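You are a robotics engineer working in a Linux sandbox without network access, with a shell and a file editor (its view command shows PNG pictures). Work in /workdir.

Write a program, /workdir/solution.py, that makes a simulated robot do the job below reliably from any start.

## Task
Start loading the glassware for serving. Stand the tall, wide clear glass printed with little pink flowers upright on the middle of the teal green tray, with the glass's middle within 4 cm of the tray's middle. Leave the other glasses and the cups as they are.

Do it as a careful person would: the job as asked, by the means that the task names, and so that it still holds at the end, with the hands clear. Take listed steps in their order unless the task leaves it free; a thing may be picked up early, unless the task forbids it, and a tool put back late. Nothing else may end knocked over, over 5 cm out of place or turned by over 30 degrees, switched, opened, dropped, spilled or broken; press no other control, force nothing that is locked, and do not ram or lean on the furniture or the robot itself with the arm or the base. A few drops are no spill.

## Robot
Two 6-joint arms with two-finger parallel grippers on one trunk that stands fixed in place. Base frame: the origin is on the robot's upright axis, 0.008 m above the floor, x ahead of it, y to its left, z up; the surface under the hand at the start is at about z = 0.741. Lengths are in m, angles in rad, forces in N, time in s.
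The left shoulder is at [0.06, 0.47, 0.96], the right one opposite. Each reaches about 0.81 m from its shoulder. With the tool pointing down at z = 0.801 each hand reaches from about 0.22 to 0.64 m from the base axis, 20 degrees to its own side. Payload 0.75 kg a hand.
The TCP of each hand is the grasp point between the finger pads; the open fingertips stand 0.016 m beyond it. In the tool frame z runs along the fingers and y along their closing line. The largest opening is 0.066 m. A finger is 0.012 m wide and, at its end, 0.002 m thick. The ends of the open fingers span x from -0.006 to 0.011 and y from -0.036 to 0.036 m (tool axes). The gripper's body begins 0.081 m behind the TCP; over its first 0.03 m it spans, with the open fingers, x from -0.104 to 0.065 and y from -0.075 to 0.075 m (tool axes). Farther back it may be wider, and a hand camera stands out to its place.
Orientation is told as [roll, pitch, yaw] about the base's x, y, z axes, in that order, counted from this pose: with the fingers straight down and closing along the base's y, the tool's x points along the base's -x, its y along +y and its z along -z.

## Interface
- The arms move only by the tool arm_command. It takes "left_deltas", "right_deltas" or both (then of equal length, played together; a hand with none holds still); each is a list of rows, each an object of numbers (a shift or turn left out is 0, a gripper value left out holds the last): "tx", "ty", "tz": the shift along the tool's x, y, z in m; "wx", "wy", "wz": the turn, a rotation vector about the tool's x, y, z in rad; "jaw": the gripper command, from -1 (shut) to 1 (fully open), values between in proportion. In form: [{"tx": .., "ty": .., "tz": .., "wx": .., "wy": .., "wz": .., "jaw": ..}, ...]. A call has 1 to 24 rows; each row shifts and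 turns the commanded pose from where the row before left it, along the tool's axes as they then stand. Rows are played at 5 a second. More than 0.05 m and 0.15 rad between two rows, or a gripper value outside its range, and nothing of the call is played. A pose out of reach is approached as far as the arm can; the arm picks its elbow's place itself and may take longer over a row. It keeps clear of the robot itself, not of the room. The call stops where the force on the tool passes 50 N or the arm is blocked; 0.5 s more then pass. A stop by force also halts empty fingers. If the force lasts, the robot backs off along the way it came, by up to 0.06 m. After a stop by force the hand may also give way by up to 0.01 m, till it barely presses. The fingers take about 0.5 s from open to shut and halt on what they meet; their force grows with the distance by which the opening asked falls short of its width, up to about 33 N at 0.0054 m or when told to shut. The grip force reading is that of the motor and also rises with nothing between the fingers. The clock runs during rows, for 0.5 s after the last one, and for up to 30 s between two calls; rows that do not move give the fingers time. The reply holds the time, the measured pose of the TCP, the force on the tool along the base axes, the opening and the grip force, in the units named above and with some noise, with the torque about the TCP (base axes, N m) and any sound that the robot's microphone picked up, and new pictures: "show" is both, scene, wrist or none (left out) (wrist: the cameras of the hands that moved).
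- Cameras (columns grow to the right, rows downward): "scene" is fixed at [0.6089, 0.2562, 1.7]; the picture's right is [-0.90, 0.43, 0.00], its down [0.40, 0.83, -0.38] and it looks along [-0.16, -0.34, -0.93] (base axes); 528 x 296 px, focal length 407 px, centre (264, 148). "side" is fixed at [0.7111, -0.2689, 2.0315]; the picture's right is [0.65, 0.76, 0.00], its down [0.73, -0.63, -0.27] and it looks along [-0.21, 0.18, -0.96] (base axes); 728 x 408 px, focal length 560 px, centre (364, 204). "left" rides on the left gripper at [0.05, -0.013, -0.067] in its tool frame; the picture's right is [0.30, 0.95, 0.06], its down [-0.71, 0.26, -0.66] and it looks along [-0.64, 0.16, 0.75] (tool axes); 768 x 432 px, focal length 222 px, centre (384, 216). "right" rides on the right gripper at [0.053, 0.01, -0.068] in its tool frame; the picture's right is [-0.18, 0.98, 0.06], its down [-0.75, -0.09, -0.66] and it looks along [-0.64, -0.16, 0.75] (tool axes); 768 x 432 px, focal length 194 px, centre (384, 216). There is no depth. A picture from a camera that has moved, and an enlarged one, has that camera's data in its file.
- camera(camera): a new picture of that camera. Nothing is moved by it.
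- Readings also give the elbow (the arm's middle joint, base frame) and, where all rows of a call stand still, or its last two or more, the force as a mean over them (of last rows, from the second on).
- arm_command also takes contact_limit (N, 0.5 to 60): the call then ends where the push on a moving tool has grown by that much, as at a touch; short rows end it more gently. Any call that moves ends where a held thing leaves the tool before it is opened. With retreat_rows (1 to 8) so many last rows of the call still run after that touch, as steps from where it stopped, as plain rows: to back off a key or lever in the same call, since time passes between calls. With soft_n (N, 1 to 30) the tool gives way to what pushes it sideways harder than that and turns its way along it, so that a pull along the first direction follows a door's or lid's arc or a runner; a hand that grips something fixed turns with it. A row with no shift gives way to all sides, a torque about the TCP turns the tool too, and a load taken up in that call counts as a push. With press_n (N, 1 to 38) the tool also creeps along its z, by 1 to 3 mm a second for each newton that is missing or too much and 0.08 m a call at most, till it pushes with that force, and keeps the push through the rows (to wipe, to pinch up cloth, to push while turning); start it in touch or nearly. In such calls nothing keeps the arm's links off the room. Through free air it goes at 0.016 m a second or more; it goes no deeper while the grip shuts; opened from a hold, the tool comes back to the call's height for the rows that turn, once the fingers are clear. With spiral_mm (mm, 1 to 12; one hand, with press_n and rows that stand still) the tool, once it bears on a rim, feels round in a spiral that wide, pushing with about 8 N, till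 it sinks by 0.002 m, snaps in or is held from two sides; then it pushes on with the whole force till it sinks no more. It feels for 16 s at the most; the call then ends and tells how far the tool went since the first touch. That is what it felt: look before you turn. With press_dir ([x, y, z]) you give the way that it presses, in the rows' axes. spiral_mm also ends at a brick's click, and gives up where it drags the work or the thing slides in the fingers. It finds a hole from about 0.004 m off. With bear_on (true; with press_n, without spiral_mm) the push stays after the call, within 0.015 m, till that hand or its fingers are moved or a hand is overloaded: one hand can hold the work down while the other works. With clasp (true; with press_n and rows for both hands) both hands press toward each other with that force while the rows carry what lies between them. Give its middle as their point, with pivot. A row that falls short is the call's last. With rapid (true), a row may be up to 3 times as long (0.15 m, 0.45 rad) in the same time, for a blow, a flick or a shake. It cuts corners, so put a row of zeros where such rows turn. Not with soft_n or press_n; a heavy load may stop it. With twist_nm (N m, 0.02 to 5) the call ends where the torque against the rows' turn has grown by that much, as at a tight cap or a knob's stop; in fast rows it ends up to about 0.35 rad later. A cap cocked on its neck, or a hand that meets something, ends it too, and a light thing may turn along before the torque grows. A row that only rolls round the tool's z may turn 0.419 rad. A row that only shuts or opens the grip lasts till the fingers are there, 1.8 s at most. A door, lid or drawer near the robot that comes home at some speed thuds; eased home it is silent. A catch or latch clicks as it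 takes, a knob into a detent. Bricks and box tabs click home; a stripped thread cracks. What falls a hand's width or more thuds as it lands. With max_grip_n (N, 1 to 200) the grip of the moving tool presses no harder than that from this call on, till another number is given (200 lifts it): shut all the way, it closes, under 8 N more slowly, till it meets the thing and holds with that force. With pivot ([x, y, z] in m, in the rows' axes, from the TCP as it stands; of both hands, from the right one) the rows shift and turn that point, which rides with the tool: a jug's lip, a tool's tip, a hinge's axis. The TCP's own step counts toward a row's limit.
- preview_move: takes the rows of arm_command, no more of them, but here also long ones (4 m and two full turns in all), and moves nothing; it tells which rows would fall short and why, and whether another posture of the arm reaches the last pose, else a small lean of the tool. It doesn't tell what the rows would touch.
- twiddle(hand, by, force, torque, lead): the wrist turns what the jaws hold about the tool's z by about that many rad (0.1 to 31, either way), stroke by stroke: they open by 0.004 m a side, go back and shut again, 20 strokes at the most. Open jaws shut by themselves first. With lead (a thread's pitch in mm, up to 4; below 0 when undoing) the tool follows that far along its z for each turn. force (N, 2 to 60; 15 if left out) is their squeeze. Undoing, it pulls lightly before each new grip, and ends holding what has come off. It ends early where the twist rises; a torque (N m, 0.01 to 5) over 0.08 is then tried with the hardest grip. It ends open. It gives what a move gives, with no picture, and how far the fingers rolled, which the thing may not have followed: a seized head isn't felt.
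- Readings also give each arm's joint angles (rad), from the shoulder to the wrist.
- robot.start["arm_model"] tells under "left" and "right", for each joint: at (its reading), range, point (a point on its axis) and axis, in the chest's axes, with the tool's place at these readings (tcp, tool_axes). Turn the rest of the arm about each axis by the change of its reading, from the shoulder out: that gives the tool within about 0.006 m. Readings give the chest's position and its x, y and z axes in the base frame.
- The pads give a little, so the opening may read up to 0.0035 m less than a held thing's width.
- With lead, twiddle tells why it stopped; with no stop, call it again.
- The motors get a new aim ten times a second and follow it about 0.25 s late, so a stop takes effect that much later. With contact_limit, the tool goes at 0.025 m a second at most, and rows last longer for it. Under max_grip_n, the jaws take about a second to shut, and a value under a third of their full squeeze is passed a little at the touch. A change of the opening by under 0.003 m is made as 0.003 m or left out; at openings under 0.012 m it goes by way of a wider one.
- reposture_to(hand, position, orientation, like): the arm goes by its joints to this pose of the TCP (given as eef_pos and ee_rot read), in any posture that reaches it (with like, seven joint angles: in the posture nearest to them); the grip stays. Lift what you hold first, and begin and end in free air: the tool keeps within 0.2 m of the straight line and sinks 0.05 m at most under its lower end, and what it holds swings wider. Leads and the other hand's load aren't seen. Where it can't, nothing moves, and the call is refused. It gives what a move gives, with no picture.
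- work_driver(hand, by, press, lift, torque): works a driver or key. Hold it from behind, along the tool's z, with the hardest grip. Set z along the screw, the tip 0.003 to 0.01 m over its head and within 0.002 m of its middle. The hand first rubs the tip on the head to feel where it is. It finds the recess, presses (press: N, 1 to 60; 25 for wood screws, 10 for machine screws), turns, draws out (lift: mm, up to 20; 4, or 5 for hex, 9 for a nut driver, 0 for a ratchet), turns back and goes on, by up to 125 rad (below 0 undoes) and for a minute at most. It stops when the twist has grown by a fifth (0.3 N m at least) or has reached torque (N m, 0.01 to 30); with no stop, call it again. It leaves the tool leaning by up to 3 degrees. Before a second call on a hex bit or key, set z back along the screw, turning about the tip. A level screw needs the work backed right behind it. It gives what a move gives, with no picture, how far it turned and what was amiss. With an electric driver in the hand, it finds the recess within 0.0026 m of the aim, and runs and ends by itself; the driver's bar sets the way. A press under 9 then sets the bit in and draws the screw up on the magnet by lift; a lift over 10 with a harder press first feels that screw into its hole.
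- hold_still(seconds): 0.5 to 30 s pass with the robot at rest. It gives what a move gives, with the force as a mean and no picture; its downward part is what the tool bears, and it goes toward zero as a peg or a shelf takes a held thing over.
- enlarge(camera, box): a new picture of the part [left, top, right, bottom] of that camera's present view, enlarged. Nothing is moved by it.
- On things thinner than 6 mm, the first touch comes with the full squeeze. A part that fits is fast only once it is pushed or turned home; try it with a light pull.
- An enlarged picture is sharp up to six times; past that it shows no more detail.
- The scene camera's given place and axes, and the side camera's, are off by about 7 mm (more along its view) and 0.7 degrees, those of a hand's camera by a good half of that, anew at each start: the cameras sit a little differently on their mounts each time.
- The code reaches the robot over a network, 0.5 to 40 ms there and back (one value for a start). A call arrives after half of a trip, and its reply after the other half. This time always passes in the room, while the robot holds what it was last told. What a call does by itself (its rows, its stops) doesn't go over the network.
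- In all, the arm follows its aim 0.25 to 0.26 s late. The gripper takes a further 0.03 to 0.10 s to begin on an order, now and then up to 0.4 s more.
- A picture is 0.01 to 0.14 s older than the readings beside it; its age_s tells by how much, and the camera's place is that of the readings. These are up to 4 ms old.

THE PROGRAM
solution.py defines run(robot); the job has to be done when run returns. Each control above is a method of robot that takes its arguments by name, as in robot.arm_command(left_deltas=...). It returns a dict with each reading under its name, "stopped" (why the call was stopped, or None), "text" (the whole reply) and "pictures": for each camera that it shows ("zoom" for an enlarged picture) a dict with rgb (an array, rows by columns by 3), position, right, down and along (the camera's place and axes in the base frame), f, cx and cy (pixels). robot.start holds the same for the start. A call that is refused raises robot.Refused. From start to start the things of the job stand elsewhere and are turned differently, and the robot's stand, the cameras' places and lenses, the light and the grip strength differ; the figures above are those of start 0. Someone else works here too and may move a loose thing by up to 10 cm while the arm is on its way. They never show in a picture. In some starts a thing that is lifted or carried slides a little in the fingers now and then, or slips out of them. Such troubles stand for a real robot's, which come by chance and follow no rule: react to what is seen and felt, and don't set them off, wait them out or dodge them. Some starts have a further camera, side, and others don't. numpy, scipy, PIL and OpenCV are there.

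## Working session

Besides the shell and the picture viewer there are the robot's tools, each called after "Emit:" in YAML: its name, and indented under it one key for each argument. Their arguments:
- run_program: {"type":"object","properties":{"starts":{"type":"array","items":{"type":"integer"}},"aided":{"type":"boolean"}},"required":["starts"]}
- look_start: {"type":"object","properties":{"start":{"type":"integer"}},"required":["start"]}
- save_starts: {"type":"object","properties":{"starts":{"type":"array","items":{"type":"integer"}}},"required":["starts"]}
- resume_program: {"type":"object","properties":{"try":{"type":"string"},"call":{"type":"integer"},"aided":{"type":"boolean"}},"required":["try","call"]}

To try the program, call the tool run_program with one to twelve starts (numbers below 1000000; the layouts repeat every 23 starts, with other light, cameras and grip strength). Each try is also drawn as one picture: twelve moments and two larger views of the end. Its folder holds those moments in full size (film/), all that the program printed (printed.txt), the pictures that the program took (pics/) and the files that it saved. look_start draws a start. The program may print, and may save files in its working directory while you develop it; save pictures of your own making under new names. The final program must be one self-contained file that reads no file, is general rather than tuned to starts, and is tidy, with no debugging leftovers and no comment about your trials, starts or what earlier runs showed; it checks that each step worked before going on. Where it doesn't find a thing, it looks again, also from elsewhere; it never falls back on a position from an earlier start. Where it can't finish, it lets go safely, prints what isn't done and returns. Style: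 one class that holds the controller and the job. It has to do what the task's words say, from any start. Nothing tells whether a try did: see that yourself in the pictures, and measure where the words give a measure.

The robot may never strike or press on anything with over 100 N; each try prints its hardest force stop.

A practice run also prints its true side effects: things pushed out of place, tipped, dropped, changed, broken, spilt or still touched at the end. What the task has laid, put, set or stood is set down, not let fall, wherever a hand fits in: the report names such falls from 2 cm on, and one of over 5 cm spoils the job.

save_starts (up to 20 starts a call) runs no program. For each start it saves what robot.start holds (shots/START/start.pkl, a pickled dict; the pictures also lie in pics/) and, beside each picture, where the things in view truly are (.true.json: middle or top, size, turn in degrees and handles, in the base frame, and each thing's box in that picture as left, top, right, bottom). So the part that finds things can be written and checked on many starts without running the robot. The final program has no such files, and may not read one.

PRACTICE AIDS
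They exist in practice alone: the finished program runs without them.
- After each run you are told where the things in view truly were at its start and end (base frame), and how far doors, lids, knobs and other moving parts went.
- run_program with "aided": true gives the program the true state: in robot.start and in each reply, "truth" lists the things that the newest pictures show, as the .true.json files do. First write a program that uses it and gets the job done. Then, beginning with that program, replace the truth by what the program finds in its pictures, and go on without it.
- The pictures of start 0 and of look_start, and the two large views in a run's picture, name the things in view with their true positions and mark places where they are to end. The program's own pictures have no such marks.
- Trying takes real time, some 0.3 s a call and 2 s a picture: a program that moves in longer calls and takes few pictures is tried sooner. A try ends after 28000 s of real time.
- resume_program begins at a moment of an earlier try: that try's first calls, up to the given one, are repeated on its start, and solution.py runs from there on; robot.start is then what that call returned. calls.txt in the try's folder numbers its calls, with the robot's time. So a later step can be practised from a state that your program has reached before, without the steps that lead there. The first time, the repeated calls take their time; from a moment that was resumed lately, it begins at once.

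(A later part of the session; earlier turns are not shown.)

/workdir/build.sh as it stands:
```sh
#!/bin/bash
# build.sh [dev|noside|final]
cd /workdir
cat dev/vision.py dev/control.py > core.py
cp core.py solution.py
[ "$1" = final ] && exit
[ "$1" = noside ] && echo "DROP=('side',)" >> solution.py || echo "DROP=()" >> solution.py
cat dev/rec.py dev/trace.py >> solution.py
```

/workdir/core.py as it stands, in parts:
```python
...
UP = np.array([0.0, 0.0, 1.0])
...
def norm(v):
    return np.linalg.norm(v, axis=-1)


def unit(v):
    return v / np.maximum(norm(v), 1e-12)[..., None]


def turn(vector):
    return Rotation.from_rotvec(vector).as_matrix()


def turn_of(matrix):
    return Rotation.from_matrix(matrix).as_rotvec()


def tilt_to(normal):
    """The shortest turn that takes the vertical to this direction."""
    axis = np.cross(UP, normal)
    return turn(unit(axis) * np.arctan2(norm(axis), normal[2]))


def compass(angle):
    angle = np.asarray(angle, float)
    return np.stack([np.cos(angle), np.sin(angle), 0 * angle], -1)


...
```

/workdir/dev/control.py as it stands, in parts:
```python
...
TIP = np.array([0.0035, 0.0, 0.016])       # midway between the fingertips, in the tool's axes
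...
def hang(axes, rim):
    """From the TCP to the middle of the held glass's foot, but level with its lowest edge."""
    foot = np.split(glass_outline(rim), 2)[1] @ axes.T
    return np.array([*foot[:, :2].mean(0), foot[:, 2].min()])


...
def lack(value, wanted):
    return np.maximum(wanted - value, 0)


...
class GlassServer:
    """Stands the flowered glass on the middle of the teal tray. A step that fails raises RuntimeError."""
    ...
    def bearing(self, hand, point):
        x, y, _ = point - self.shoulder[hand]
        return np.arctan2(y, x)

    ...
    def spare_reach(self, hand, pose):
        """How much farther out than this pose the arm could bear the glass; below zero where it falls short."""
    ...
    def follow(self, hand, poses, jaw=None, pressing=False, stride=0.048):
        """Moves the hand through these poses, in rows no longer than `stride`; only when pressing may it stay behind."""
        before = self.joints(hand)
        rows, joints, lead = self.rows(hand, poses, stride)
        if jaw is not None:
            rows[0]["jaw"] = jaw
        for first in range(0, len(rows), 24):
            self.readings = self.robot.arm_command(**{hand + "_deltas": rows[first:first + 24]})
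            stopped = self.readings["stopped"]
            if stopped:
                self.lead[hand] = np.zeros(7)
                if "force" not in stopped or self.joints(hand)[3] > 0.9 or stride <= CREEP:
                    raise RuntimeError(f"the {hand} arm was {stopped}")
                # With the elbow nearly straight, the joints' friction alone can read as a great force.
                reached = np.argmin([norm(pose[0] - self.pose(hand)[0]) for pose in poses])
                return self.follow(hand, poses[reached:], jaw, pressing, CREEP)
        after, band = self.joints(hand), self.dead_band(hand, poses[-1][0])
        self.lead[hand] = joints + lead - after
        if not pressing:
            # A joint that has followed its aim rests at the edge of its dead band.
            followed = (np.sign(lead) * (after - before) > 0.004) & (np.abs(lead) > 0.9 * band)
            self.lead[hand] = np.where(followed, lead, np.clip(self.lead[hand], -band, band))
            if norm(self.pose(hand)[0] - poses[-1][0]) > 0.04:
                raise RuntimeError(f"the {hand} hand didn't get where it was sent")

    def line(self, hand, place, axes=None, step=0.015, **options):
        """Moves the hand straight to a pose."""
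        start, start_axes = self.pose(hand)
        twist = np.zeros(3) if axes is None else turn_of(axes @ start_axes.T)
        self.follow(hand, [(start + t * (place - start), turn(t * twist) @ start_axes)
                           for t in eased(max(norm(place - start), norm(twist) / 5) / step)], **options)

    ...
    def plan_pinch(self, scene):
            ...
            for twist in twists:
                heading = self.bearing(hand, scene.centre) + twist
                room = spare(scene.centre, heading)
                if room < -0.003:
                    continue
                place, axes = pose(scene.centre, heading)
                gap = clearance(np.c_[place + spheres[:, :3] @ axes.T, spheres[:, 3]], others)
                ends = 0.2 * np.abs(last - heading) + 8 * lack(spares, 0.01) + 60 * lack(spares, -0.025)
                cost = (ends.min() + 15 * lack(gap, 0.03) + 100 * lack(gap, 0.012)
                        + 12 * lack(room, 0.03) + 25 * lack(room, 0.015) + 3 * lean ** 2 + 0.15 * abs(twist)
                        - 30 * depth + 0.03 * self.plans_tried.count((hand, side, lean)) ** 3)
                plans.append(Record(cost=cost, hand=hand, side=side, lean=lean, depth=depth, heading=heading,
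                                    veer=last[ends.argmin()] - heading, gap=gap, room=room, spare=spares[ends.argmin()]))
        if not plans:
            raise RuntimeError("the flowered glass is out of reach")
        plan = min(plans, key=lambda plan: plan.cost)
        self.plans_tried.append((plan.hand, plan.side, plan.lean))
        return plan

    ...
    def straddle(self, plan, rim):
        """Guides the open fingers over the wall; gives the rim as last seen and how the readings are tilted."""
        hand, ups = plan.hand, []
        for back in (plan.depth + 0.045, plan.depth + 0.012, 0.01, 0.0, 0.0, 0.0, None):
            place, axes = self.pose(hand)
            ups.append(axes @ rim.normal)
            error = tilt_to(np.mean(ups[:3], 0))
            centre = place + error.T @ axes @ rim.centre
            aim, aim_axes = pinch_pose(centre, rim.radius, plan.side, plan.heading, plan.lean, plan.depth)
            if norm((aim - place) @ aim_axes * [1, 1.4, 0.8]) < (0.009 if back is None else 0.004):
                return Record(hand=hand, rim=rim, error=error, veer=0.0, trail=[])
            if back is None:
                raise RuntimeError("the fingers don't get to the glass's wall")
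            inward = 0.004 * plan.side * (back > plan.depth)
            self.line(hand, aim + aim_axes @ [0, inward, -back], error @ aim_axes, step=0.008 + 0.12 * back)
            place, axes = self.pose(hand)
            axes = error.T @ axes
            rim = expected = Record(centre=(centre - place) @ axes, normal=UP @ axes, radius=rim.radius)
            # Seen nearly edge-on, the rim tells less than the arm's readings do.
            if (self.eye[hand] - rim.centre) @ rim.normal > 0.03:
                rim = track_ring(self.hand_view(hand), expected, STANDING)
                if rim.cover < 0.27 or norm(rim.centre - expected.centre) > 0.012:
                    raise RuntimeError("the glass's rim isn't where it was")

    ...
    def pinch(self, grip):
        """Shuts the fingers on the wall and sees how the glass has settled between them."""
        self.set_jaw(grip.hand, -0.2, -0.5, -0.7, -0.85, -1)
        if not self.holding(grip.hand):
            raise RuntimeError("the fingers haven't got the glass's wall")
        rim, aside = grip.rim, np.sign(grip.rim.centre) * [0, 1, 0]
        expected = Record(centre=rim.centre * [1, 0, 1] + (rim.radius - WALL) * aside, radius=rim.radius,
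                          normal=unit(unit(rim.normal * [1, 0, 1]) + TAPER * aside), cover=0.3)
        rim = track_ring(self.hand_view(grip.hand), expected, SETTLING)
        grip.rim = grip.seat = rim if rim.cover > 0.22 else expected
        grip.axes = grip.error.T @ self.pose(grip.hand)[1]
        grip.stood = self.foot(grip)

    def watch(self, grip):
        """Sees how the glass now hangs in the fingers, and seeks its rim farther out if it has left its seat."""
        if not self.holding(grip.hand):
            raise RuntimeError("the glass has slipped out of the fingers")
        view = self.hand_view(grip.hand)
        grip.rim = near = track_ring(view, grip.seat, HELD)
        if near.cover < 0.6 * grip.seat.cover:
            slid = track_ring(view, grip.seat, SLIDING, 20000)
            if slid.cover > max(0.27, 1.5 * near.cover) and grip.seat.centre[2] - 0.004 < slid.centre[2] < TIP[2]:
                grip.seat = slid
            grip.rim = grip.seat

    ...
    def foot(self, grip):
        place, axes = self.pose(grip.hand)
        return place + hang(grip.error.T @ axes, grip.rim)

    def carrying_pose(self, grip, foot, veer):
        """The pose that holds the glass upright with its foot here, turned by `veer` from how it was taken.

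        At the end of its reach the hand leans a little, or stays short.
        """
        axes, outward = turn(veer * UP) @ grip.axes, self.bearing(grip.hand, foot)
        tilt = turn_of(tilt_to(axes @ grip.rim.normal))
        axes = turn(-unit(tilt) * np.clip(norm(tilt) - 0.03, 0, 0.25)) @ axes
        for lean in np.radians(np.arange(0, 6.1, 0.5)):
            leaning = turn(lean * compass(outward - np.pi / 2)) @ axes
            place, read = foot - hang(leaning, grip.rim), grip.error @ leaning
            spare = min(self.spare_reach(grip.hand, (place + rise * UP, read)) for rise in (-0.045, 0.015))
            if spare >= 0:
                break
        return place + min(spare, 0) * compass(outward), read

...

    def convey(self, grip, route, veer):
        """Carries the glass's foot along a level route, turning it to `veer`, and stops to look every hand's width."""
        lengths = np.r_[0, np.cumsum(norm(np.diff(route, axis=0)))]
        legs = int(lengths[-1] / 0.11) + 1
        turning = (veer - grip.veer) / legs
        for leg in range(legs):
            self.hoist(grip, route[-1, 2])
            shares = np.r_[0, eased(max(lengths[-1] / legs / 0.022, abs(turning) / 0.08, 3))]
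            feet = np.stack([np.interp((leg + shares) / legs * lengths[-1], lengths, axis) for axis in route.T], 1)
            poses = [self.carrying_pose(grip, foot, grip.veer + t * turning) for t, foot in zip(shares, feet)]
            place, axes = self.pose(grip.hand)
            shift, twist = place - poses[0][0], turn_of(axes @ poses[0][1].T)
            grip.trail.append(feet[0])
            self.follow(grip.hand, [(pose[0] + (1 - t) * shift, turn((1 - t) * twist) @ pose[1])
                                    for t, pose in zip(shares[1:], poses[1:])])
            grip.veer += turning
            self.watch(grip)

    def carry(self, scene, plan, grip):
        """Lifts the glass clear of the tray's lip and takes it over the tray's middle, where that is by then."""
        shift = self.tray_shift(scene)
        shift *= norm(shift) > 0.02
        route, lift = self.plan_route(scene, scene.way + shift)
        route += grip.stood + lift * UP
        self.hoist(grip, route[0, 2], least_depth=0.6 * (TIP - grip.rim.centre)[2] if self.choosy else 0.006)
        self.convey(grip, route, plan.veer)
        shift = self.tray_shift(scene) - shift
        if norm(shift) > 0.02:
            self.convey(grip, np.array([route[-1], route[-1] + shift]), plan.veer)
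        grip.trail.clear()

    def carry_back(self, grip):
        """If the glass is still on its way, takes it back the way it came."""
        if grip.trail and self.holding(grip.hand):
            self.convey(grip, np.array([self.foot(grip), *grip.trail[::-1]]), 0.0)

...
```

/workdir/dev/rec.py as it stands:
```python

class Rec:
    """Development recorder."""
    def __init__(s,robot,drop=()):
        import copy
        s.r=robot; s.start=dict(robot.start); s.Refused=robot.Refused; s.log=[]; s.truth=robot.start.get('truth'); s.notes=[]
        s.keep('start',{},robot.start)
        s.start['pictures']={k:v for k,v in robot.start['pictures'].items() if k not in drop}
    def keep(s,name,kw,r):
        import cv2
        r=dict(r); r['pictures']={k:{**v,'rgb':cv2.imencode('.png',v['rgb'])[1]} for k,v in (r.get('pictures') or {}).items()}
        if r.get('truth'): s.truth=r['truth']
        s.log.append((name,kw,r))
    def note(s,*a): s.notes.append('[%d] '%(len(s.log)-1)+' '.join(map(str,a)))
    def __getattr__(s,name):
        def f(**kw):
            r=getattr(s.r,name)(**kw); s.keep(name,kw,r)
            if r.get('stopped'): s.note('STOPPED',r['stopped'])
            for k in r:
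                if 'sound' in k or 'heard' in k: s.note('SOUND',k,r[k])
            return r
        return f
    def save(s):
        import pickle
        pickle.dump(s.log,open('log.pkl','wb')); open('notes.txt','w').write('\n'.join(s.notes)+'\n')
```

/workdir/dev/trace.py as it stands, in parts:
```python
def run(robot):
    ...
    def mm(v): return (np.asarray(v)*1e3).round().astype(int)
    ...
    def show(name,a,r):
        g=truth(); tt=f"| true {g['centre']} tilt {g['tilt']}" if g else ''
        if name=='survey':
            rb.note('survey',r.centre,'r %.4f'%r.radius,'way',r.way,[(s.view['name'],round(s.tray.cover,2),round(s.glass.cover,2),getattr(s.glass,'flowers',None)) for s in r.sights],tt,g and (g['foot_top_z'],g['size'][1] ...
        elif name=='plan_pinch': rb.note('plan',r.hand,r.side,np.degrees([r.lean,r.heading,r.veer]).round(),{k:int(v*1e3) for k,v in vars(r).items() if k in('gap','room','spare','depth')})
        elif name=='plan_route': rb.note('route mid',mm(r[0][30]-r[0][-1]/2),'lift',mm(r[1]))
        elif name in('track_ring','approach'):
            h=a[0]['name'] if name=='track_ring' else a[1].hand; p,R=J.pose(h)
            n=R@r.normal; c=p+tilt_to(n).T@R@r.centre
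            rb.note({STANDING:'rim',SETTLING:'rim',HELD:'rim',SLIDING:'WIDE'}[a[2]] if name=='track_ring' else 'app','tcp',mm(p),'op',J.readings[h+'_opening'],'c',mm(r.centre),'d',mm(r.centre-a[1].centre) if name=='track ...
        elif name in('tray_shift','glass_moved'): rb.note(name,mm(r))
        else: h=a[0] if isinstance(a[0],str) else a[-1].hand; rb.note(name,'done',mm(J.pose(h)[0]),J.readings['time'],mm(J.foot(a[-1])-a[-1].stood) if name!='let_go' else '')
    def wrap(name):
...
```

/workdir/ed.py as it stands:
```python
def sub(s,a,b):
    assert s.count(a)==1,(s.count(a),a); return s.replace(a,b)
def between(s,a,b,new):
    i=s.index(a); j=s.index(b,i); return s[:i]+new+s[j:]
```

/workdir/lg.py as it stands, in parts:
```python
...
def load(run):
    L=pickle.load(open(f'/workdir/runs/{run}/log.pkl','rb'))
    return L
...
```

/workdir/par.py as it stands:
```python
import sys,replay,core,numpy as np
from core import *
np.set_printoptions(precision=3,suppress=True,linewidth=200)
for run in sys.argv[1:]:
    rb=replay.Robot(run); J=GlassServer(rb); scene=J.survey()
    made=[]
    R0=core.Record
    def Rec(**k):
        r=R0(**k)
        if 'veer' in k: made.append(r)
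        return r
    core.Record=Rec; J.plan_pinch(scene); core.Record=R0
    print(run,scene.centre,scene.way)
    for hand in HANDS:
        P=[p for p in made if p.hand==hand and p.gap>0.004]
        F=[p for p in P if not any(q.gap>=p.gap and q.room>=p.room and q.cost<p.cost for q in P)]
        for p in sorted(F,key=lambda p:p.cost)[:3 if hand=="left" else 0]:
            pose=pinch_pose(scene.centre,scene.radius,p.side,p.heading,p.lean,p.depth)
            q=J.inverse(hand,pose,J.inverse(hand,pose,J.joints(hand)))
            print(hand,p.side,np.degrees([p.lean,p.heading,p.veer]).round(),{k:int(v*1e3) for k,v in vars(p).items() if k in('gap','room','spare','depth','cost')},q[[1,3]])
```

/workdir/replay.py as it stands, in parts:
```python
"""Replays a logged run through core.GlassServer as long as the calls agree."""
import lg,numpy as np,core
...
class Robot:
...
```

View /workdir/v/a.png

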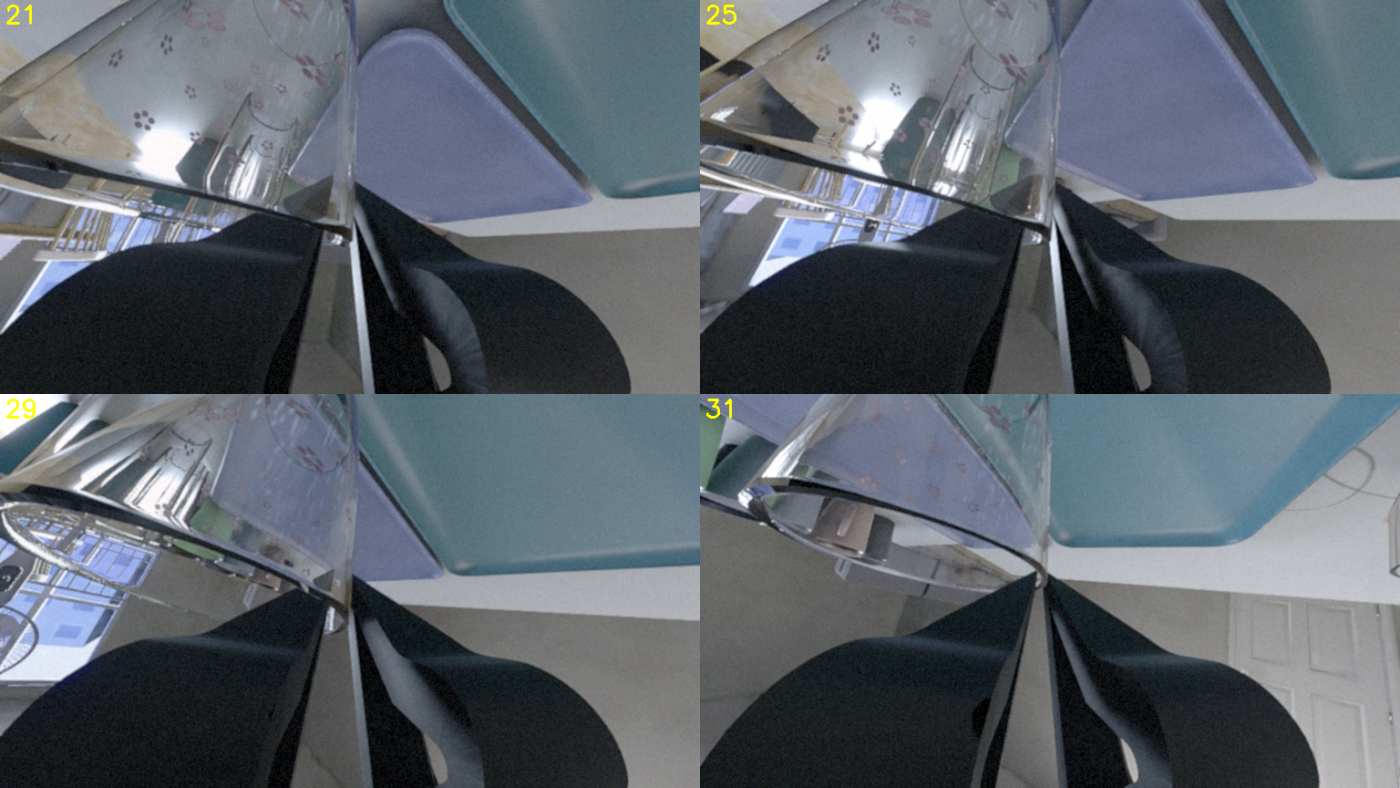

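```bash
cd /workdir && sed -n 20,27p runs/017_start67/calls.txt | cut -c1-150; cat > solution.py <<'E'
import numpy as np
from scipy.spatial.transform import Rotation
def run(robot):
    r=robot.start
    R=Rotation.from_euler("xyz", r["left_ee_rot"]).as_matrix() @ np.diag([-1.0, 1.0, -1.0])
    d=np.array([0,0,0.004])@R
    for k in range(15):
        r=robot.arm_command(left_deltas=[dict(tx=d[0],ty=d[1],tz=d[2])]*2)
        print(8*(k+1),r['left_eef_pos'],r['left_joint angles'][1],r['left_joint angles'][3],r['left_ft_force'],r['left_ft_torque'],r['stopped'])
        if r['stopped'] or r['left_eef_pos'][2]>0.83: break
E
```

```text
20 32.6 s arm_command
21 32.6 s camera
22 33.2 s camera
23 33.5 s camera
24 37.3 s arm_command
25 38.0 s arm_command
26 38.8 s arm_command
27 39.6 s arm_command
```

Emit:
resume_program:
  try: "017_start67"
  call: 23

```text
start 67: the program ran to its end; ended at 46 s after 13 calls; force stops 0; side effects: glass floral is still touched; picture: runs/018_start67/film.png
truly, at the start (base frame, m): floral glass middle [0.409, -0.093, 0.714], turned 35.0 degrees; tray green top [0.609, 0.084, 0.656], turned 92.0 degrees; dimpled glass middle [0.467, 0.257, 0.692], turned 108.0 degrees; slim glass middle [0.408, -0.172, 0.72], turned -17.0 degrees; dimpled glass middle [0.559, 0.271, 0.692], turned 33.0 degrees; dimpled glass middle [0.442, 0.339, 0.692], turned 108.0 degrees; short glass middle [0.372, 0.227, 0.695], turned 97.0 degrees; faceted glass middle [0.414, -0.237, 0.711], turned 58.0 degrees; dimpled glass middle [0.55, 0.364, 0.692], turned 108.0 degrees; short glass middle [0.356, 0.321, 0.695], turned 108.0 degrees; short glass middle [0.4, 0.129, 0.695], turned 114.0 degrees; plain highball glass middle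 [0.349, -0.027, 0.718], turned -17.0 degrees; dimpled glass middle [0.472, 0.429, 0.692], turned 58.0 degrees; plastic cup middle [0.372, -0.328, 0.698], turned -71.0 degrees; dimpled glass middle [0.657, 0.273, 0.692], turned 83.0 degrees; dimpled glass middle [0.384, 0.413, 0.692], turned 83.0 degrees
truly, at the end (base frame, m): floral glass middle [0.4, -0.072, 0.728], turned 39.0 degrees; tray green top [0.609, 0.084, 0.656], turned 92.0 degrees; plain highball glass middle [0.349, -0.027, 0.718], turned -17.0 degrees; short glass middle [0.38, 0.04, 0.695], turned 108.0 degrees; slim glass middle [0.408, -0.172, 0.72], turned -17.0 degrees; short glass middle [0.4, 0.129, 0.695], turned 114.0 degrees; faceted glass middle [0.414, -0.237, 0.711], turned 58.0 degrees; tray middle [0.609, 0.084, 0.662], turned 92.0 degrees; tray middle [0.619, -0.165, 0.662], turned 92.0 degrees; short glass middle [0.372, 0.227, 0.695], turned 97.0 degrees; mint plastic cup middle [0.475, -0.32, 0.698], turned -107.0 degrees; plastic cup middle [0.372, -0.328, 0.698], turned -71.0 degrees; dimpled glass middle [0.467, 0.257, 0.692], turned 108.0 degrees; pale grey plastic cup middle [0.539, -0.354, 0.698], turned 93.0 degrees; dimpled glass middle [0.559, 0.271, 0.692], turned 33.0 degrees; plastic cup middle [0.452, -0.404, 0.698], turned -67.0 degrees
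8 [0.4355, -0.0545, 0.7638] 1.087 0.805 [7.0, -11.4, -1.1] [-0.47, -0.28, 0.01] None
16 [0.4348, -0.0523, 0.7636] 1.087 0.805 [15.9, -24.4, -5.8] [-0.45, -0.36, 0.03] None
24 [0.4331, -0.049, 0.7641] 1.084 0.805 [11.3, -16.3, -7.1] [-0.33, -0.39, 0.0] None
32 [0.4319, -0.0474, 0.7642] 1.082 0.806 [20.6, -28.2, -11.1] [-0.19, -0.29, 0.0] None
40 [0.43, -0.0441, 0.7648] 1.079 0.805 [6.4, -10.3, -13.1] [-0.11, -0.31, -0.04] None
48 [0.4289, -0.0426, 0.7653] 1.079 0.803 [7.2, -12.1, -16.1] [-0.15, -0.26, 0.0] None
56 [0.4275, -0.0405, 0.766] 1.077 0.801 [7.9, -12.2, -18.1] [-0.17, -0.3, -0.02] None
64 [0.4266, -0.0393, 0.7675] 1.077 0.794 [10.6, -14.3, -20.2] [-0.1, -0.31, -0.02] None
72 [0.4262, -0.0381, 0.7691] 1.077 0.787 [14.8, -21.5, -23.2] [-0.09, -0.25, -0.04] None
80 [0.4255, -0.0369, 0.7705] 1.077 0.78 [20.0, -30.1, -25.4] [-0.12, -0.28, -0.02] None
88 [0.4255, -0.0374, 0.7748] 1.079 0.763 [19.4, -28.8, -26.4] [-0.12, -0.29, 0.0] None
96 [0.4255, -0.037, 0.7789] 1.079 0.747 [22.6, -33.9, -27.8] [-0.12, -0.32, 0.02] None
104 [0.4252, -0.0373, 0.7792] 1.079 0.747 [2.0, -2.1, -0.2] [0.04, 0.03, 0.03] stopped in row 1 (left hand): the arm was blocked; the commanded pose is now the measured one
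```

View /workdir/runs/018_start67/film.png

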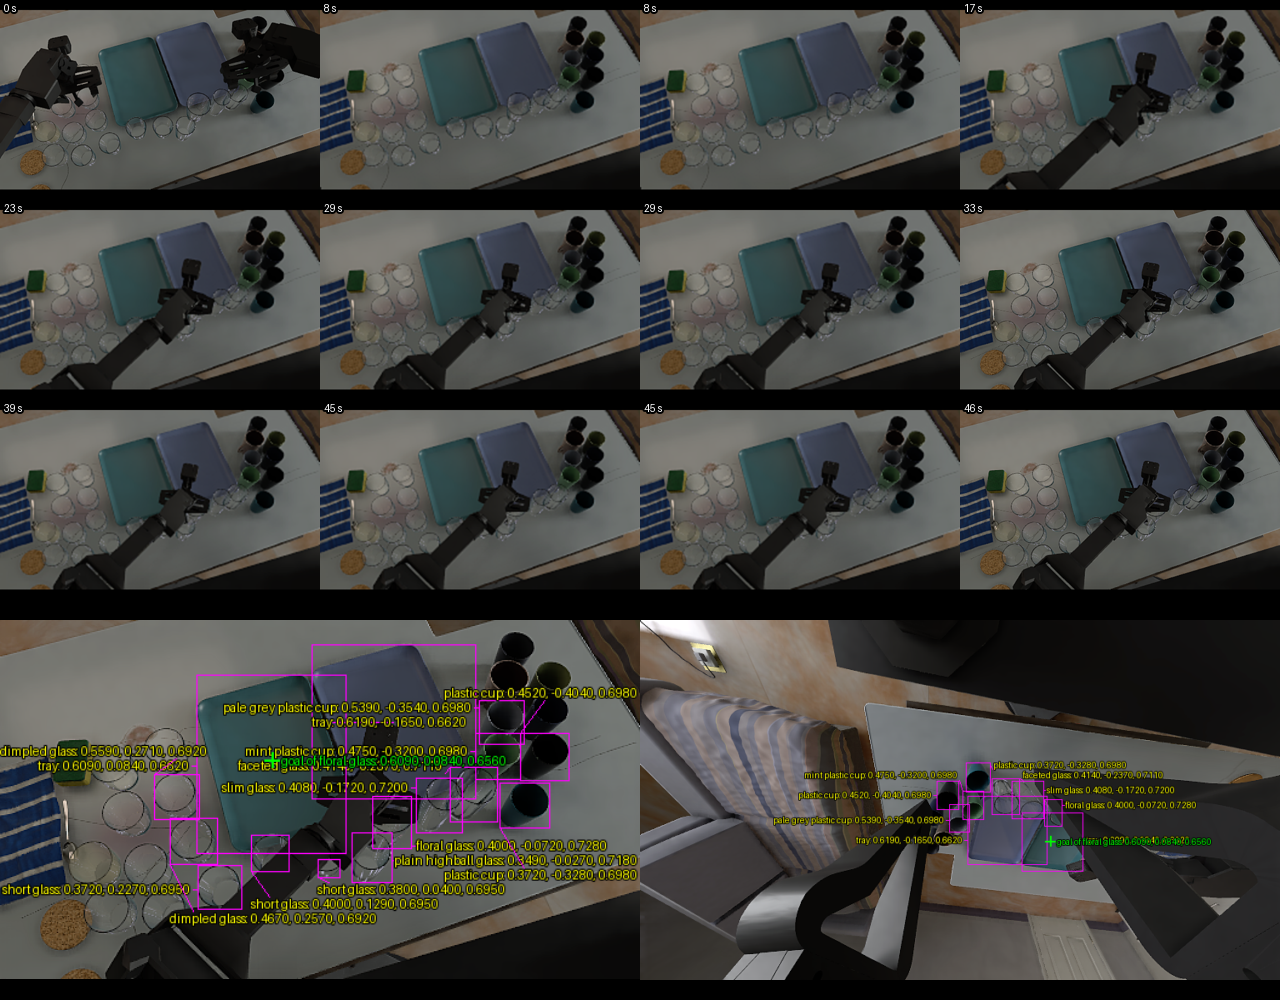

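```bash
cd /workdir && python3 - <<'E'
from ed import *
s=open('dev/control.py').read()
s=between(s,"        self.lead[hand] = joints + lead - after\n","    def line(",'''        # A joint that has followed its aim rests at the edge of its dead band; one that is held back lags farther.
        lag = joints + lead - after
        followed = (np.sign(lead) * (after - before) > 0.004) & (np.abs(lead) > 0.9 * band)
        held_back = pressing | (np.abs(joints - after) > 0.035) & (np.abs(after - before) < 0.025)
        self.lead[hand] = np.select([held_back, followed], [lag, lead], np.clip(lag, -band, band))
        if not pressing and norm(self.pose(hand)[0] - poses[-1][0]) > 0.04:
            raise RuntimeError(f"the {hand} hand didn't get where it was sent")

''')
s=between(s,"    def carrying_pose(","    def convey(",'''    def reach_shift(self, grip, pose):
        """How far outward, or inward if below zero, a pose has to go for the arm to bear the glass there."""
        hand, wrist = grip.hand, self.wrist(pose)
        shift = min(0, *(self.spare_reach(hand, (pose[0] + rise * UP, pose[1])) for rise in (-0.045, 0.015)))
        if grip.stalled:
            elbow = self.elbow(hand, self.wrist(self.pose(hand)))
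            elbow_out, wrist_out = norm((np.array([elbow, wrist]) - self.shoulder[hand])[:, :2])
            forearm_out = np.sqrt(max(self.forearm ** 2 - (wrist - elbow)[2] ** 2, 0))
            shift = np.clip(elbow_out + forearm_out - wrist_out, shift, 0.03)
        return shift

    def carrying_pose(self, grip, foot, veer):
        """The pose that holds the glass upright with its foot here, turned by `veer` from how it was taken.

        At the end of its reach the hand leans a little, or stays short.
        """
        def pose(axes):
            return foot - hang(axes, grip.rim), grip.error @ axes

        axes, outward = turn(veer * UP) @ grip.axes, compass(self.bearing(grip.hand, foot))
        tilt = turn_of(tilt_to(axes @ grip.rim.normal))
        axes = turn(-unit(tilt) * np.clip(norm(tilt) - 0.03, 0, 0.25)) @ axes
        lean = np.clip(self.reach_shift(grip, pose(axes)) / (self.wrist(pose(axes)) - foot)[2], -0.1, 0.06)
        place, axes = pose(turn(lean * np.cross(UP, outward)) @ axes)
        return place + self.reach_shift(grip, (place, axes)) * outward, axes

    def hoist(self, grip, foot, least_depth=-np.inf):
        """Raises the glass till its foot is here, making up for what it slides in the fingers."""
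        hand = grip.hand
        for _ in range(5):
            was, wanted = self.pose(hand), (foot - self.foot(grip))[2]
            if wanted < 0.007:
                return
            with suppress(RuntimeError):
                self.line(hand, *self.carrying_pose(grip, foot, grip.veer), step=0.006, stride=0.0065)
            # Stretched far out, the shoulder may not raise the load. The elbow then has to do the lifting.
            grip.stalled |= self.pose(hand)[0][2] - was[0][2] < 0.3 * wanted and self.spare_reach(hand, was) < 0.05
            self.watch(grip)
            if (TIP - grip.rim.centre)[2] < least_depth:
                raise RuntimeError("the glass has slid toward the fingertips and needs a new grip")
        raise RuntimeError("the glass doesn't come up")

''')
s=sub(s,'''            self.hoist(grip, route[-1, 2])
''','')
s=sub(s,'''            poses = [self.carrying_pose(grip, foot, grip.veer''','''            self.hoist(grip, feet[0])
            poses = [self.carrying_pose(grip, foot, grip.veer''')
s=sub(s,"self.hoist(grip, route[0, 2], least","self.hoist(grip, route[0], least")
s=sub(s,"np.array([self.foot(grip), *grip.trail[::-1]]), 0.0)","np.array([[*self.foot(grip)[:2], grip.trail[0][2]], *grip.trail[::-1]]), 0.0)")
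s=sub(s,"veer=0.0, trail=[])","veer=0.0, trail=[], stalled=False)")
s=sub(s,'''        grip.axes = grip.error.T @ self.pose(grip.hand)[1]
        grip.stood = self.foot(grip)
''','''        place, axes = self.pose(grip.hand)
        grip.axes = grip.error.T @ axes
        grip.stood = np.array([*(place + grip.axes @ grip.rim.centre)[:2], self.foot(grip)[2]])
''')
s=sub(s,'''            if slid.cover > max(0.27, 1.5 * near.cover) and grip.seat.centre[2] - 0.004 < slid.centre[2] < TIP[2]:
''','''            if (slid.cover > max(0.27, 1.5 * near.cover)
                    and grip.seat.centre[2] - 0.004 < slid.centre[2] < TIP[2] + 0.012):
''')
s=sub(s,'''                cost = (ends.min() + 15 * lack(gap, 0.03) + 100 * lack(gap, 0.012)
''','''                eye_height = (place + axes @ self.eye[hand] - scene.centre)[2]
                cost = (ends.min() + 15 * lack(gap, 0.03) + 100 * lack(gap, 0.012) + 40 * lack(eye_height, 0.022)
''')
s=sub(s,"gap=gap, room=room,","gap=gap, room=room, eye=eye_height,")
open('dev/control.py','w').write(s)
s=open('dev/trace.py').read()
s=sub(s,"'spare','depth')","'spare','depth','eye')")
s=sub(s,"mm(J.foot(a[-1])-a[-1].stood) if","(mm(J.foot(a[-1])-a[-1].stood),'stalled'*int(a[-1].stalled)) if")
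open('dev/trace.py','w').write(s)
E
./build.sh dev; sed -i "s/'depth','cost'/'depth','cost','eye'/" par.py; python3 par.py 017_start64 017_start41 017_start42 017_start67; python3 - <<'E'
import replay,core
J=core.GlassServer(replay.Robot('017_start67')); print(J.upper_arm,J.forearm,J.hand_length,J.model['left']['range'])
E
```

```text
017_start64 [ 0.499 -0.041  0.886] [ 0.219  0.213 -0.   ]
left 1 [ 35. -39.  -5.] {'cost': 1503, 'depth': 24, 'gap': 13, 'room': 8, 'eye': 16, 'spare': -11} [0.952 0.756]
left -1 [ 35. -59.  55.] {'cost': 1556, 'depth': 24, 'gap': 18, 'room': 8, 'eye': 17, 'spare': -11} [0.952 0.756]
left -1 [ 40. -59.  55.] {'cost': 1706, 'depth': 24, 'gap': 15, 'room': 24, 'eye': 11, 'spare': 4} [0.887 0.915]
017_start41 [ 0.488 -0.032  0.886] [ 0.216  0.211 -0.   ]
left 1 [ 30. -50.  -5.] {'cost': 665, 'depth': 24, 'gap': 13, 'room': 18, 'eye': 23, 'spare': -9} [0.876 0.873]
left -1 [ 25. -20.  25.] {'cost': 758, 'depth': 24, 'gap': 11, 'room': 21, 'eye': 33, 'spare': -25} [0.846 0.905]
left 1 [ 25. -50.  -5.] {'cost': 862, 'depth': 36, 'gap': 13, 'room': 1, 'eye': 18, 'spare': -25} [0.988 0.668]
017_start42 [ 0.393 -0.091  0.875] [ 0.227  0.19  -0.   ]
left -1 [ 25. -19.   6.] {'cost': -112, 'depth': 36, 'gap': 12, 'room': 31, 'eye': 28, 'spare': 8} [0.847 0.978]
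left -1 [ 20. -19.  16.] {'cost': -104, 'depth': 36, 'gap': 16, 'room': 18, 'eye': 33, 'spare': -3} [0.899 0.86 ]
left -1 [ 20. -29.  26.] {'cost': -103, 'depth': 36, 'gap': 18, 'room': 16, 'eye': 33, 'spare': -3} [0.909 0.84 ]
017_start67 [ 0.403 -0.093  0.779] [ 0.2    0.176 -0.   ]
left -1 [ 20. -29.  13.] {'cost': 147, 'depth': 30, 'gap': 16, 'room': 12, 'eye': 38, 'spare': 0} [1.075 0.823]
left -1 [ 20. -19.   3.] {'cost': 159, 'depth': 30, 'gap': 12, 'room': 13, 'eye': 38, 'spare': 0} [1.068 0.836]
left -1 [ 20. -29.  13.] {'cost': 160, 'depth': 24, 'gap': 20, 'room': 14, 'eye': 43, 'spare': 3} [1.059 0.835]
0.30586958005005993 0.3000733410351542 0.1997218315557916 [[-3.05433, 3.05433], [-1.81514, 1.22173], [0.0, 0.0], [0.03491, 3.10669], [-3.05433, 3.05433], [-1.8326, 2.19911], [-3.05433, 3.05433]]
```

```bash
cd /workdir && sed -i 's/lack(eye_height, 0.022)/lack(eye_height, 0.017)/' dev/control.py && ./build.sh dev && python3 -c "import solution"
```

```text
(no output)
```

Emit:
run_program:
  starts: [67,90,64,87,23,28]
  aided: true

```text
start 67: the program ran to its end; ended at 83 s after 59 calls; force stops 1, the hardest at 50 N; side effects: none; picture: runs/019_start67/film.png
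truly, at the start (base frame, m): floral glass middle [0.409, -0.093, 0.714], turned 35.0 degrees; tray green top [0.609, 0.084, 0.656], turned 92.0 degrees; dimpled glass middle [0.467, 0.257, 0.692], turned 108.0 degrees; slim glass middle [0.408, -0.172, 0.72], turned -17.0 degrees; dimpled glass middle [0.559, 0.271, 0.692], turned 33.0 degrees; dimpled glass middle [0.442, 0.339, 0.692], turned 108.0 degrees; short glass middle [0.372, 0.227, 0.695], turned 97.0 degrees; faceted glass middle [0.414, -0.237, 0.711], turned 58.0 degrees; dimpled glass middle [0.55, 0.364, 0.692], turned 108.0 degrees; short glass middle [0.356, 0.321, 0.695], turned 108.0 degrees; short glass middle [0.4, 0.129, 0.695], turned 114.0 degrees; plain highball glass middle [0.349, -0.027, 0.718], turned -17.0 degrees; dimpled glass middle [0.472, 0.429, 0.692], turned 58.0 degrees; plastic cup middle [0.372, -0.328, 0.698], turned -71.0 degrees; dimpled glass middle [0.657, 0.273, 0.692], turned 83.0 degrees; dimpled glass middle [0.384, 0.413, 0.692], turned 83.0 degrees
truly, at the end (base frame, m): floral glass middle [0.605, 0.082, 0.718], turned 54.0 degrees; tray green top [0.609, 0.084, 0.656], turned 92.0 degrees; plastic cup middle [0.372, -0.328, 0.698], turned -71.0 degrees; water jug middle [0.289, 0.629, 0.736], turned 63.0 degrees; dimpled glass middle [0.384, 0.413, 0.692], turned 83.0 degrees; short glass middle [0.356, 0.321, 0.695], turned 108.0 degrees; coaster middle [0.272, 0.505, 0.656], turned 102.0 degrees; faceted glass middle [0.414, -0.237, 0.711], turned 58.0 degrees; plastic cup middle [0.452, -0.404, 0.698], turned -67.0 degrees; dimpled glass middle [0.442, 0.339, 0.692], turned 108.0 degrees
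The flowered glass stands 0.3 cm from the teal tray's middle.

start 90: the program ran to its end; ended at 95 s after 67 calls; force stops 0; side effects: none; picture: runs/019_start90/film.png
truly, at the start (base frame, m): floral glass middle [0.41, -0.093, 0.714], turned 35.0 degrees; tray green top [0.609, 0.084, 0.656], turned 92.0 degrees; dimpled glass middle [0.467, 0.257, 0.692], turned 108.0 degrees; short glass middle [0.372, 0.227, 0.695], turned 97.0 degrees; short glass middle [0.4, 0.129, 0.695], turned 114.0 degrees; dimpled glass middle [0.442, 0.34, 0.692], turned 108.0 degrees; dimpled glass middle [0.559, 0.271, 0.692], turned 33.0 degrees; short glass middle [0.356, 0.321, 0.695], turned 108.0 degrees; short glass middle [0.38, 0.04, 0.695], turned 108.0 degrees; faceted glass middle [0.414, -0.237, 0.711], turned 58.0 degrees; slim glass middle [0.408, -0.172, 0.72], turned -17.0 degrees; mint plastic cup middle [0.476, -0.32, 0.698], turned -107.0 degrees; dimpled glass middle [0.549, 0.364, 0.692], turned 108.0 degrees; plastic cup middle [0.372, -0.328, 0.698], turned -71.0 degrees; dimpled glass middle [0.384, 0.413, 0.692], turned 83.0 degrees; pale grey plastic cup middle [0.539, -0.354, 0.698], turned 93.0 degrees
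truly, at the end (base frame, m): floral glass middle [0.612, 0.082, 0.718], turned 52.0 degrees; tray green top [0.609, 0.084, 0.656], turned 92.0 degrees; water jug middle [0.289, 0.629, 0.736], turned 63.0 degrees; dimpled glass middle [0.384, 0.413, 0.692], turned 83.0 degrees; short glass middle [0.356, 0.321, 0.695], turned 108.0 degrees; coaster middle [0.272, 0.505, 0.656], turned 102.0 degrees; dimpled glass middle [0.442, 0.34, 0.692], turned 108.0 degrees
The flowered glass stands 0.4 cm from the teal tray's middle.

start 64: the program ran to its end; ended at 78 s after 54 calls; force stops 0; side effects: none; picture: runs/019_start64/film.png
truly, at the start (base frame, m): floral glass middle [0.492, -0.035, 0.824], turned 43.0 degrees; tray green top [0.708, 0.176, 0.76], turned 96.0 degrees; plain highball glass middle [0.423, 0.031, 0.829], turned -13.0 degrees; slim glass middle [0.501, -0.131, 0.831], turned -13.0 degrees; faceted glass middle [0.512, -0.204, 0.82], turned 62.0 degrees; short glass middle [0.453, 0.11, 0.803], turned 112.0 degrees; short glass middle [0.473, 0.186, 0.803], turned 112.0 degrees; plastic cup middle [0.443, -0.291, 0.808], turned -66.0 degrees; short glass middle [0.444, 0.303, 0.803], turned 117.0 degrees; short glass middle [0.347, 0.411, 0.803], turned 61.0 degrees; mint plastic cup middle [0.589, -0.295, 0.808], turned -103.0 degrees; dimpled glass middle [0.537, 0.364, 0.8], turned 112.0 degrees; dimpled glass middle [0.502, 0.457, 0.8], turned 112.0 degrees; plastic cup middle [0.569, -0.393, 0.808], turned -63.0 degrees
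truly, at the end (base frame, m): floral glass middle [0.72, 0.166, 0.829], turned 24.0 degrees; tray green top [0.708, 0.176, 0.76], turned 96.0 degrees; water jug middle [0.306, 0.777, 0.854], turned 67.0 degrees; coaster middle [0.296, 0.633, 0.759], turned 106.0 degrees; short glass middle [0.347, 0.411, 0.803], turned 61.0 degrees; dimpled glass middle [0.431, 0.536, 0.8], turned 87.0 degrees; coaster middle [0.439, 0.653, 0.759], turned 97.0 degrees; plastic cup middle [0.443, -0.291, 0.808], turned -66.0 degrees; dimpled glass middle [0.502, 0.457, 0.8], turned 112.0 degrees; dimpled glass middle [0.53, 0.562, 0.8], turned 62.0 degrees
The flowered glass stands 1.6 cm from the teal tray's middle.

start 87: the program ran to its end; ended at 67 s after 50 calls; force stops 0; side effects: none; picture: runs/019_start87/film.png
truly, at the start (base frame, m): floral glass middle [0.492, -0.035, 0.824], turned 43.0 degrees; tray green top [0.708, 0.176, 0.76], turned 96.0 degrees; short glass middle [0.473, 0.186, 0.803], turned 112.0 degrees; short glass middle [0.453, 0.11, 0.803], turned 112.0 degrees; short glass middle [0.444, 0.303, 0.803], turned 117.0 degrees; plain highball glass middle [0.423, 0.031, 0.829], turned -13.0 degrees; slim glass middle [0.501, -0.131, 0.831], turned -13.0 degrees; faceted glass middle [0.512, -0.204, 0.82], turned 62.0 degrees; plastic cup middle [0.443, -0.291, 0.808], turned -66.0 degrees; short glass middle [0.347, 0.411, 0.803], turned 61.0 degrees; dimpled glass middle [0.537, 0.364, 0.8], turned 112.0 degrees; dimpled glass middle [0.502, 0.457, 0.8], turned 112.0 degrees; mint plastic cup middle [0.589, -0.295, 0.808], turned -103.0 degrees; dimpled glass middle [0.641, 0.387, 0.8], turned 37.0 degrees; dimpled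 glass middle [0.431, 0.536, 0.8], turned 87.0 degrees; tray middle [0.708, 0.176, 0.767], turned 96.0 degrees
truly, at the end (base frame, m): floral glass middle [0.7, 0.175, 0.829], turned 35.0 degrees; tray green top [0.708, 0.176, 0.76], turned 96.0 degrees; short glass middle [0.347, 0.411, 0.803], turned 61.0 degrees; dimpled glass middle [0.431, 0.536, 0.8], turned 87.0 degrees; short glass middle [0.444, 0.303, 0.803], turned 117.0 degrees; plastic cup middle [0.443, -0.291, 0.808], turned -66.0 degrees; dimpled glass middle [0.502, 0.457, 0.8], turned 112.0 degrees; coaster middle [0.296, 0.633, 0.759], turned 106.0 degrees; dimpled glass middle [0.537, 0.364, 0.8], turned 112.0 degrees; dimpled glass middle [0.53, 0.562, 0.8], turned 62.0 degrees; water jug middle [0.306, 0.777, 0.854], turned 67.0 degrees; coaster middle [0.439, 0.653, 0.759], turned 97.0 degrees; short glass middle [0.473, 0.186, 0.803], turned 112.0 degrees; faceted glass middle [0.512, -0.204, 0.82], turned 62.0 degrees
The flowered glass stands 0.9 cm from the teal tray's middle.

start 23: the program ran to its end; ended at 112 s after 80 calls; force stops 0; side effects: none; picture: runs/019_start23/film.png
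truly, at the start (base frame, m): floral glass middle [0.387, -0.098, 0.809], turned 28.0 degrees; tray green top [0.638, 0.086, 0.745], turned 88.0 degrees; slim glass middle [0.388, -0.193, 0.815], turned -21.0 degrees; plain highball glass middle [0.332, -0.022, 0.813], turned -21.0 degrees; faceted glass middle [0.39, -0.268, 0.805], turned 54.0 degrees; short glass middle [0.372, 0.052, 0.788], turned 104.0 degrees; short glass middle [0.399, 0.133, 0.788], turned 95.0 degrees; plastic cup middle [0.312, -0.348, 0.795], turned -130.0 degrees; short glass middle [0.389, 0.264, 0.788], turned 74.0 degrees; mint plastic cup middle [0.454, -0.367, 0.795], turned -111.0 degrees; short glass middle [0.312, 0.381, 0.788], turned 104.0 degrees; dimpled glass middle [0.487, 0.294, 0.784], turned 104.0 degrees; plastic cup middle [0.421, -0.462, 0.795], turned -71.0 degrees; pale grey plastic cup middle [0.525, -0.411, 0.795], turned 89.0 degrees; tray middle [0.63, -0.201, 0.752], turned 89.0 degrees; dimpled glass middle [0.465, 0.391, 0.784], turned 104.0 degrees
truly, at the end (base frame, m): floral glass middle [0.636, 0.081, 0.813], turned 73.0 degrees; tray green top [0.638, 0.086, 0.745], turned 88.0 degrees; short glass middle [0.312, 0.381, 0.788], turned 104.0 degrees; dimpled glass middle [0.404, 0.479, 0.784], turned 79.0 degrees; plastic cup middle [0.421, -0.462, 0.795], turned -71.0 degrees; plastic cup middle [0.312, -0.348, 0.795], turned -130.0 degrees; short glass middle [0.389, 0.264, 0.788], turned 74.0 degrees; dimpled glass middle [0.465, 0.391, 0.784], turned 104.0 degrees; coaster middle [0.283, 0.593, 0.744], turned 98.0 degrees; navy plastic cup middle [0.507, -0.51, 0.795], turned -111.0 degrees; dimpled glass middle [0.506, 0.492, 0.784],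 turned 54.0 degrees; water jug middle [0.311, 0.734, 0.831], turned 59.0 degrees; dimpled glass middle [0.487, 0.294, 0.784], turned 104.0 degrees; mint plastic cup middle [0.454, -0.367, 0.795], turned -111.0 degrees; coaster middle [0.427, 0.594, 0.744], turned 89.0 degrees; pale grey plastic cup middle [0.525, -0.411, 0.795], turned 89.0 degrees
Setback: the left arm was stopped in row 1 (left hand): the held thing left the tool; the commanded pose is now the measured one.
The flowered glass stands 0.4 cm from the teal tray's middle.

start 28: the program ran to its end; ended at 70 s after 52 calls; force stops 0; side effects: none; picture: runs/019_start28/film.png
truly, at the start (base frame, m): floral glass middle [0.436, -0.028, 0.819], turned 7.0 degrees; tray green top [0.69, 0.14, 0.753], turned 85.0 degrees; slim glass middle [0.417, -0.119, 0.826], turned -26.0 degrees; short glass middle [0.46, 0.198, 0.798], turned 99.0 degrees; short glass middle [0.423, 0.127, 0.798], turned 99.0 degrees; short glass middle [0.453, 0.315, 0.798], turned 123.0 degrees; plain highball glass middle [0.377, 0.057, 0.824], turned -26.0 degrees; faceted glass middle [0.404, -0.215, 0.815], turned 12.0 degrees; plastic cup middle [0.339, -0.302, 0.799], turned -100.0 degrees; short glass middle [0.388, 0.465, 0.798], turned 122.0 degrees; dimpled glass middle [0.562, 0.358, 0.794], turned 99.0 degrees; mint plastic cup middle [0.467, -0.3, 0.799], turned -116.0 degrees; dimpled glass middle [0.548, 0.456, 0.794], turned 99.0 degrees; plastic cup middle [0.425, -0.391, 0.799], turned -76.0 degrees; dimpled glass middle [0.669, 0.357, 0.794], turned 24.0 degrees; dimpled glass middle [0.496, 0.55, 0.794], turned 74.0 degrees
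truly, at the end (base frame, m): floral glass middle [0.682, 0.129, 0.824], turned -13.0 degrees; tray green top [0.69, 0.14, 0.753], turned 85.0 degrees; short glass middle [0.388, 0.465, 0.798], turned 122.0 degrees; plastic cup middle [0.339, -0.302, 0.799], turned -100.0 degrees; faceted glass middle [0.404, -0.215, 0.815], turned 12.0 degrees; short glass middle [0.453, 0.315, 0.798], turned 123.0 degrees; dimpled glass middle [0.496, 0.55, 0.794], turned 74.0 degrees; plastic cup middle [0.425, -0.391, 0.799], turned -76.0 degrees; coaster middle [0.385, 0.675, 0.751], turned 93.0 degrees; slim glass middle [0.417, -0.119, 0.826], turned -26.0 degrees; dimpled glass middle [0.548, 0.456, 0.794], turned 99.0 degrees; mint plastic cup middle [0.467, -0.3, 0.799], turned -116.0 degrees; dimpled glass middle [0.562, 0.358, 0.794], turned 99.0 degrees
The flowered glass stands 1.0 cm from the teal tray's middle.
```

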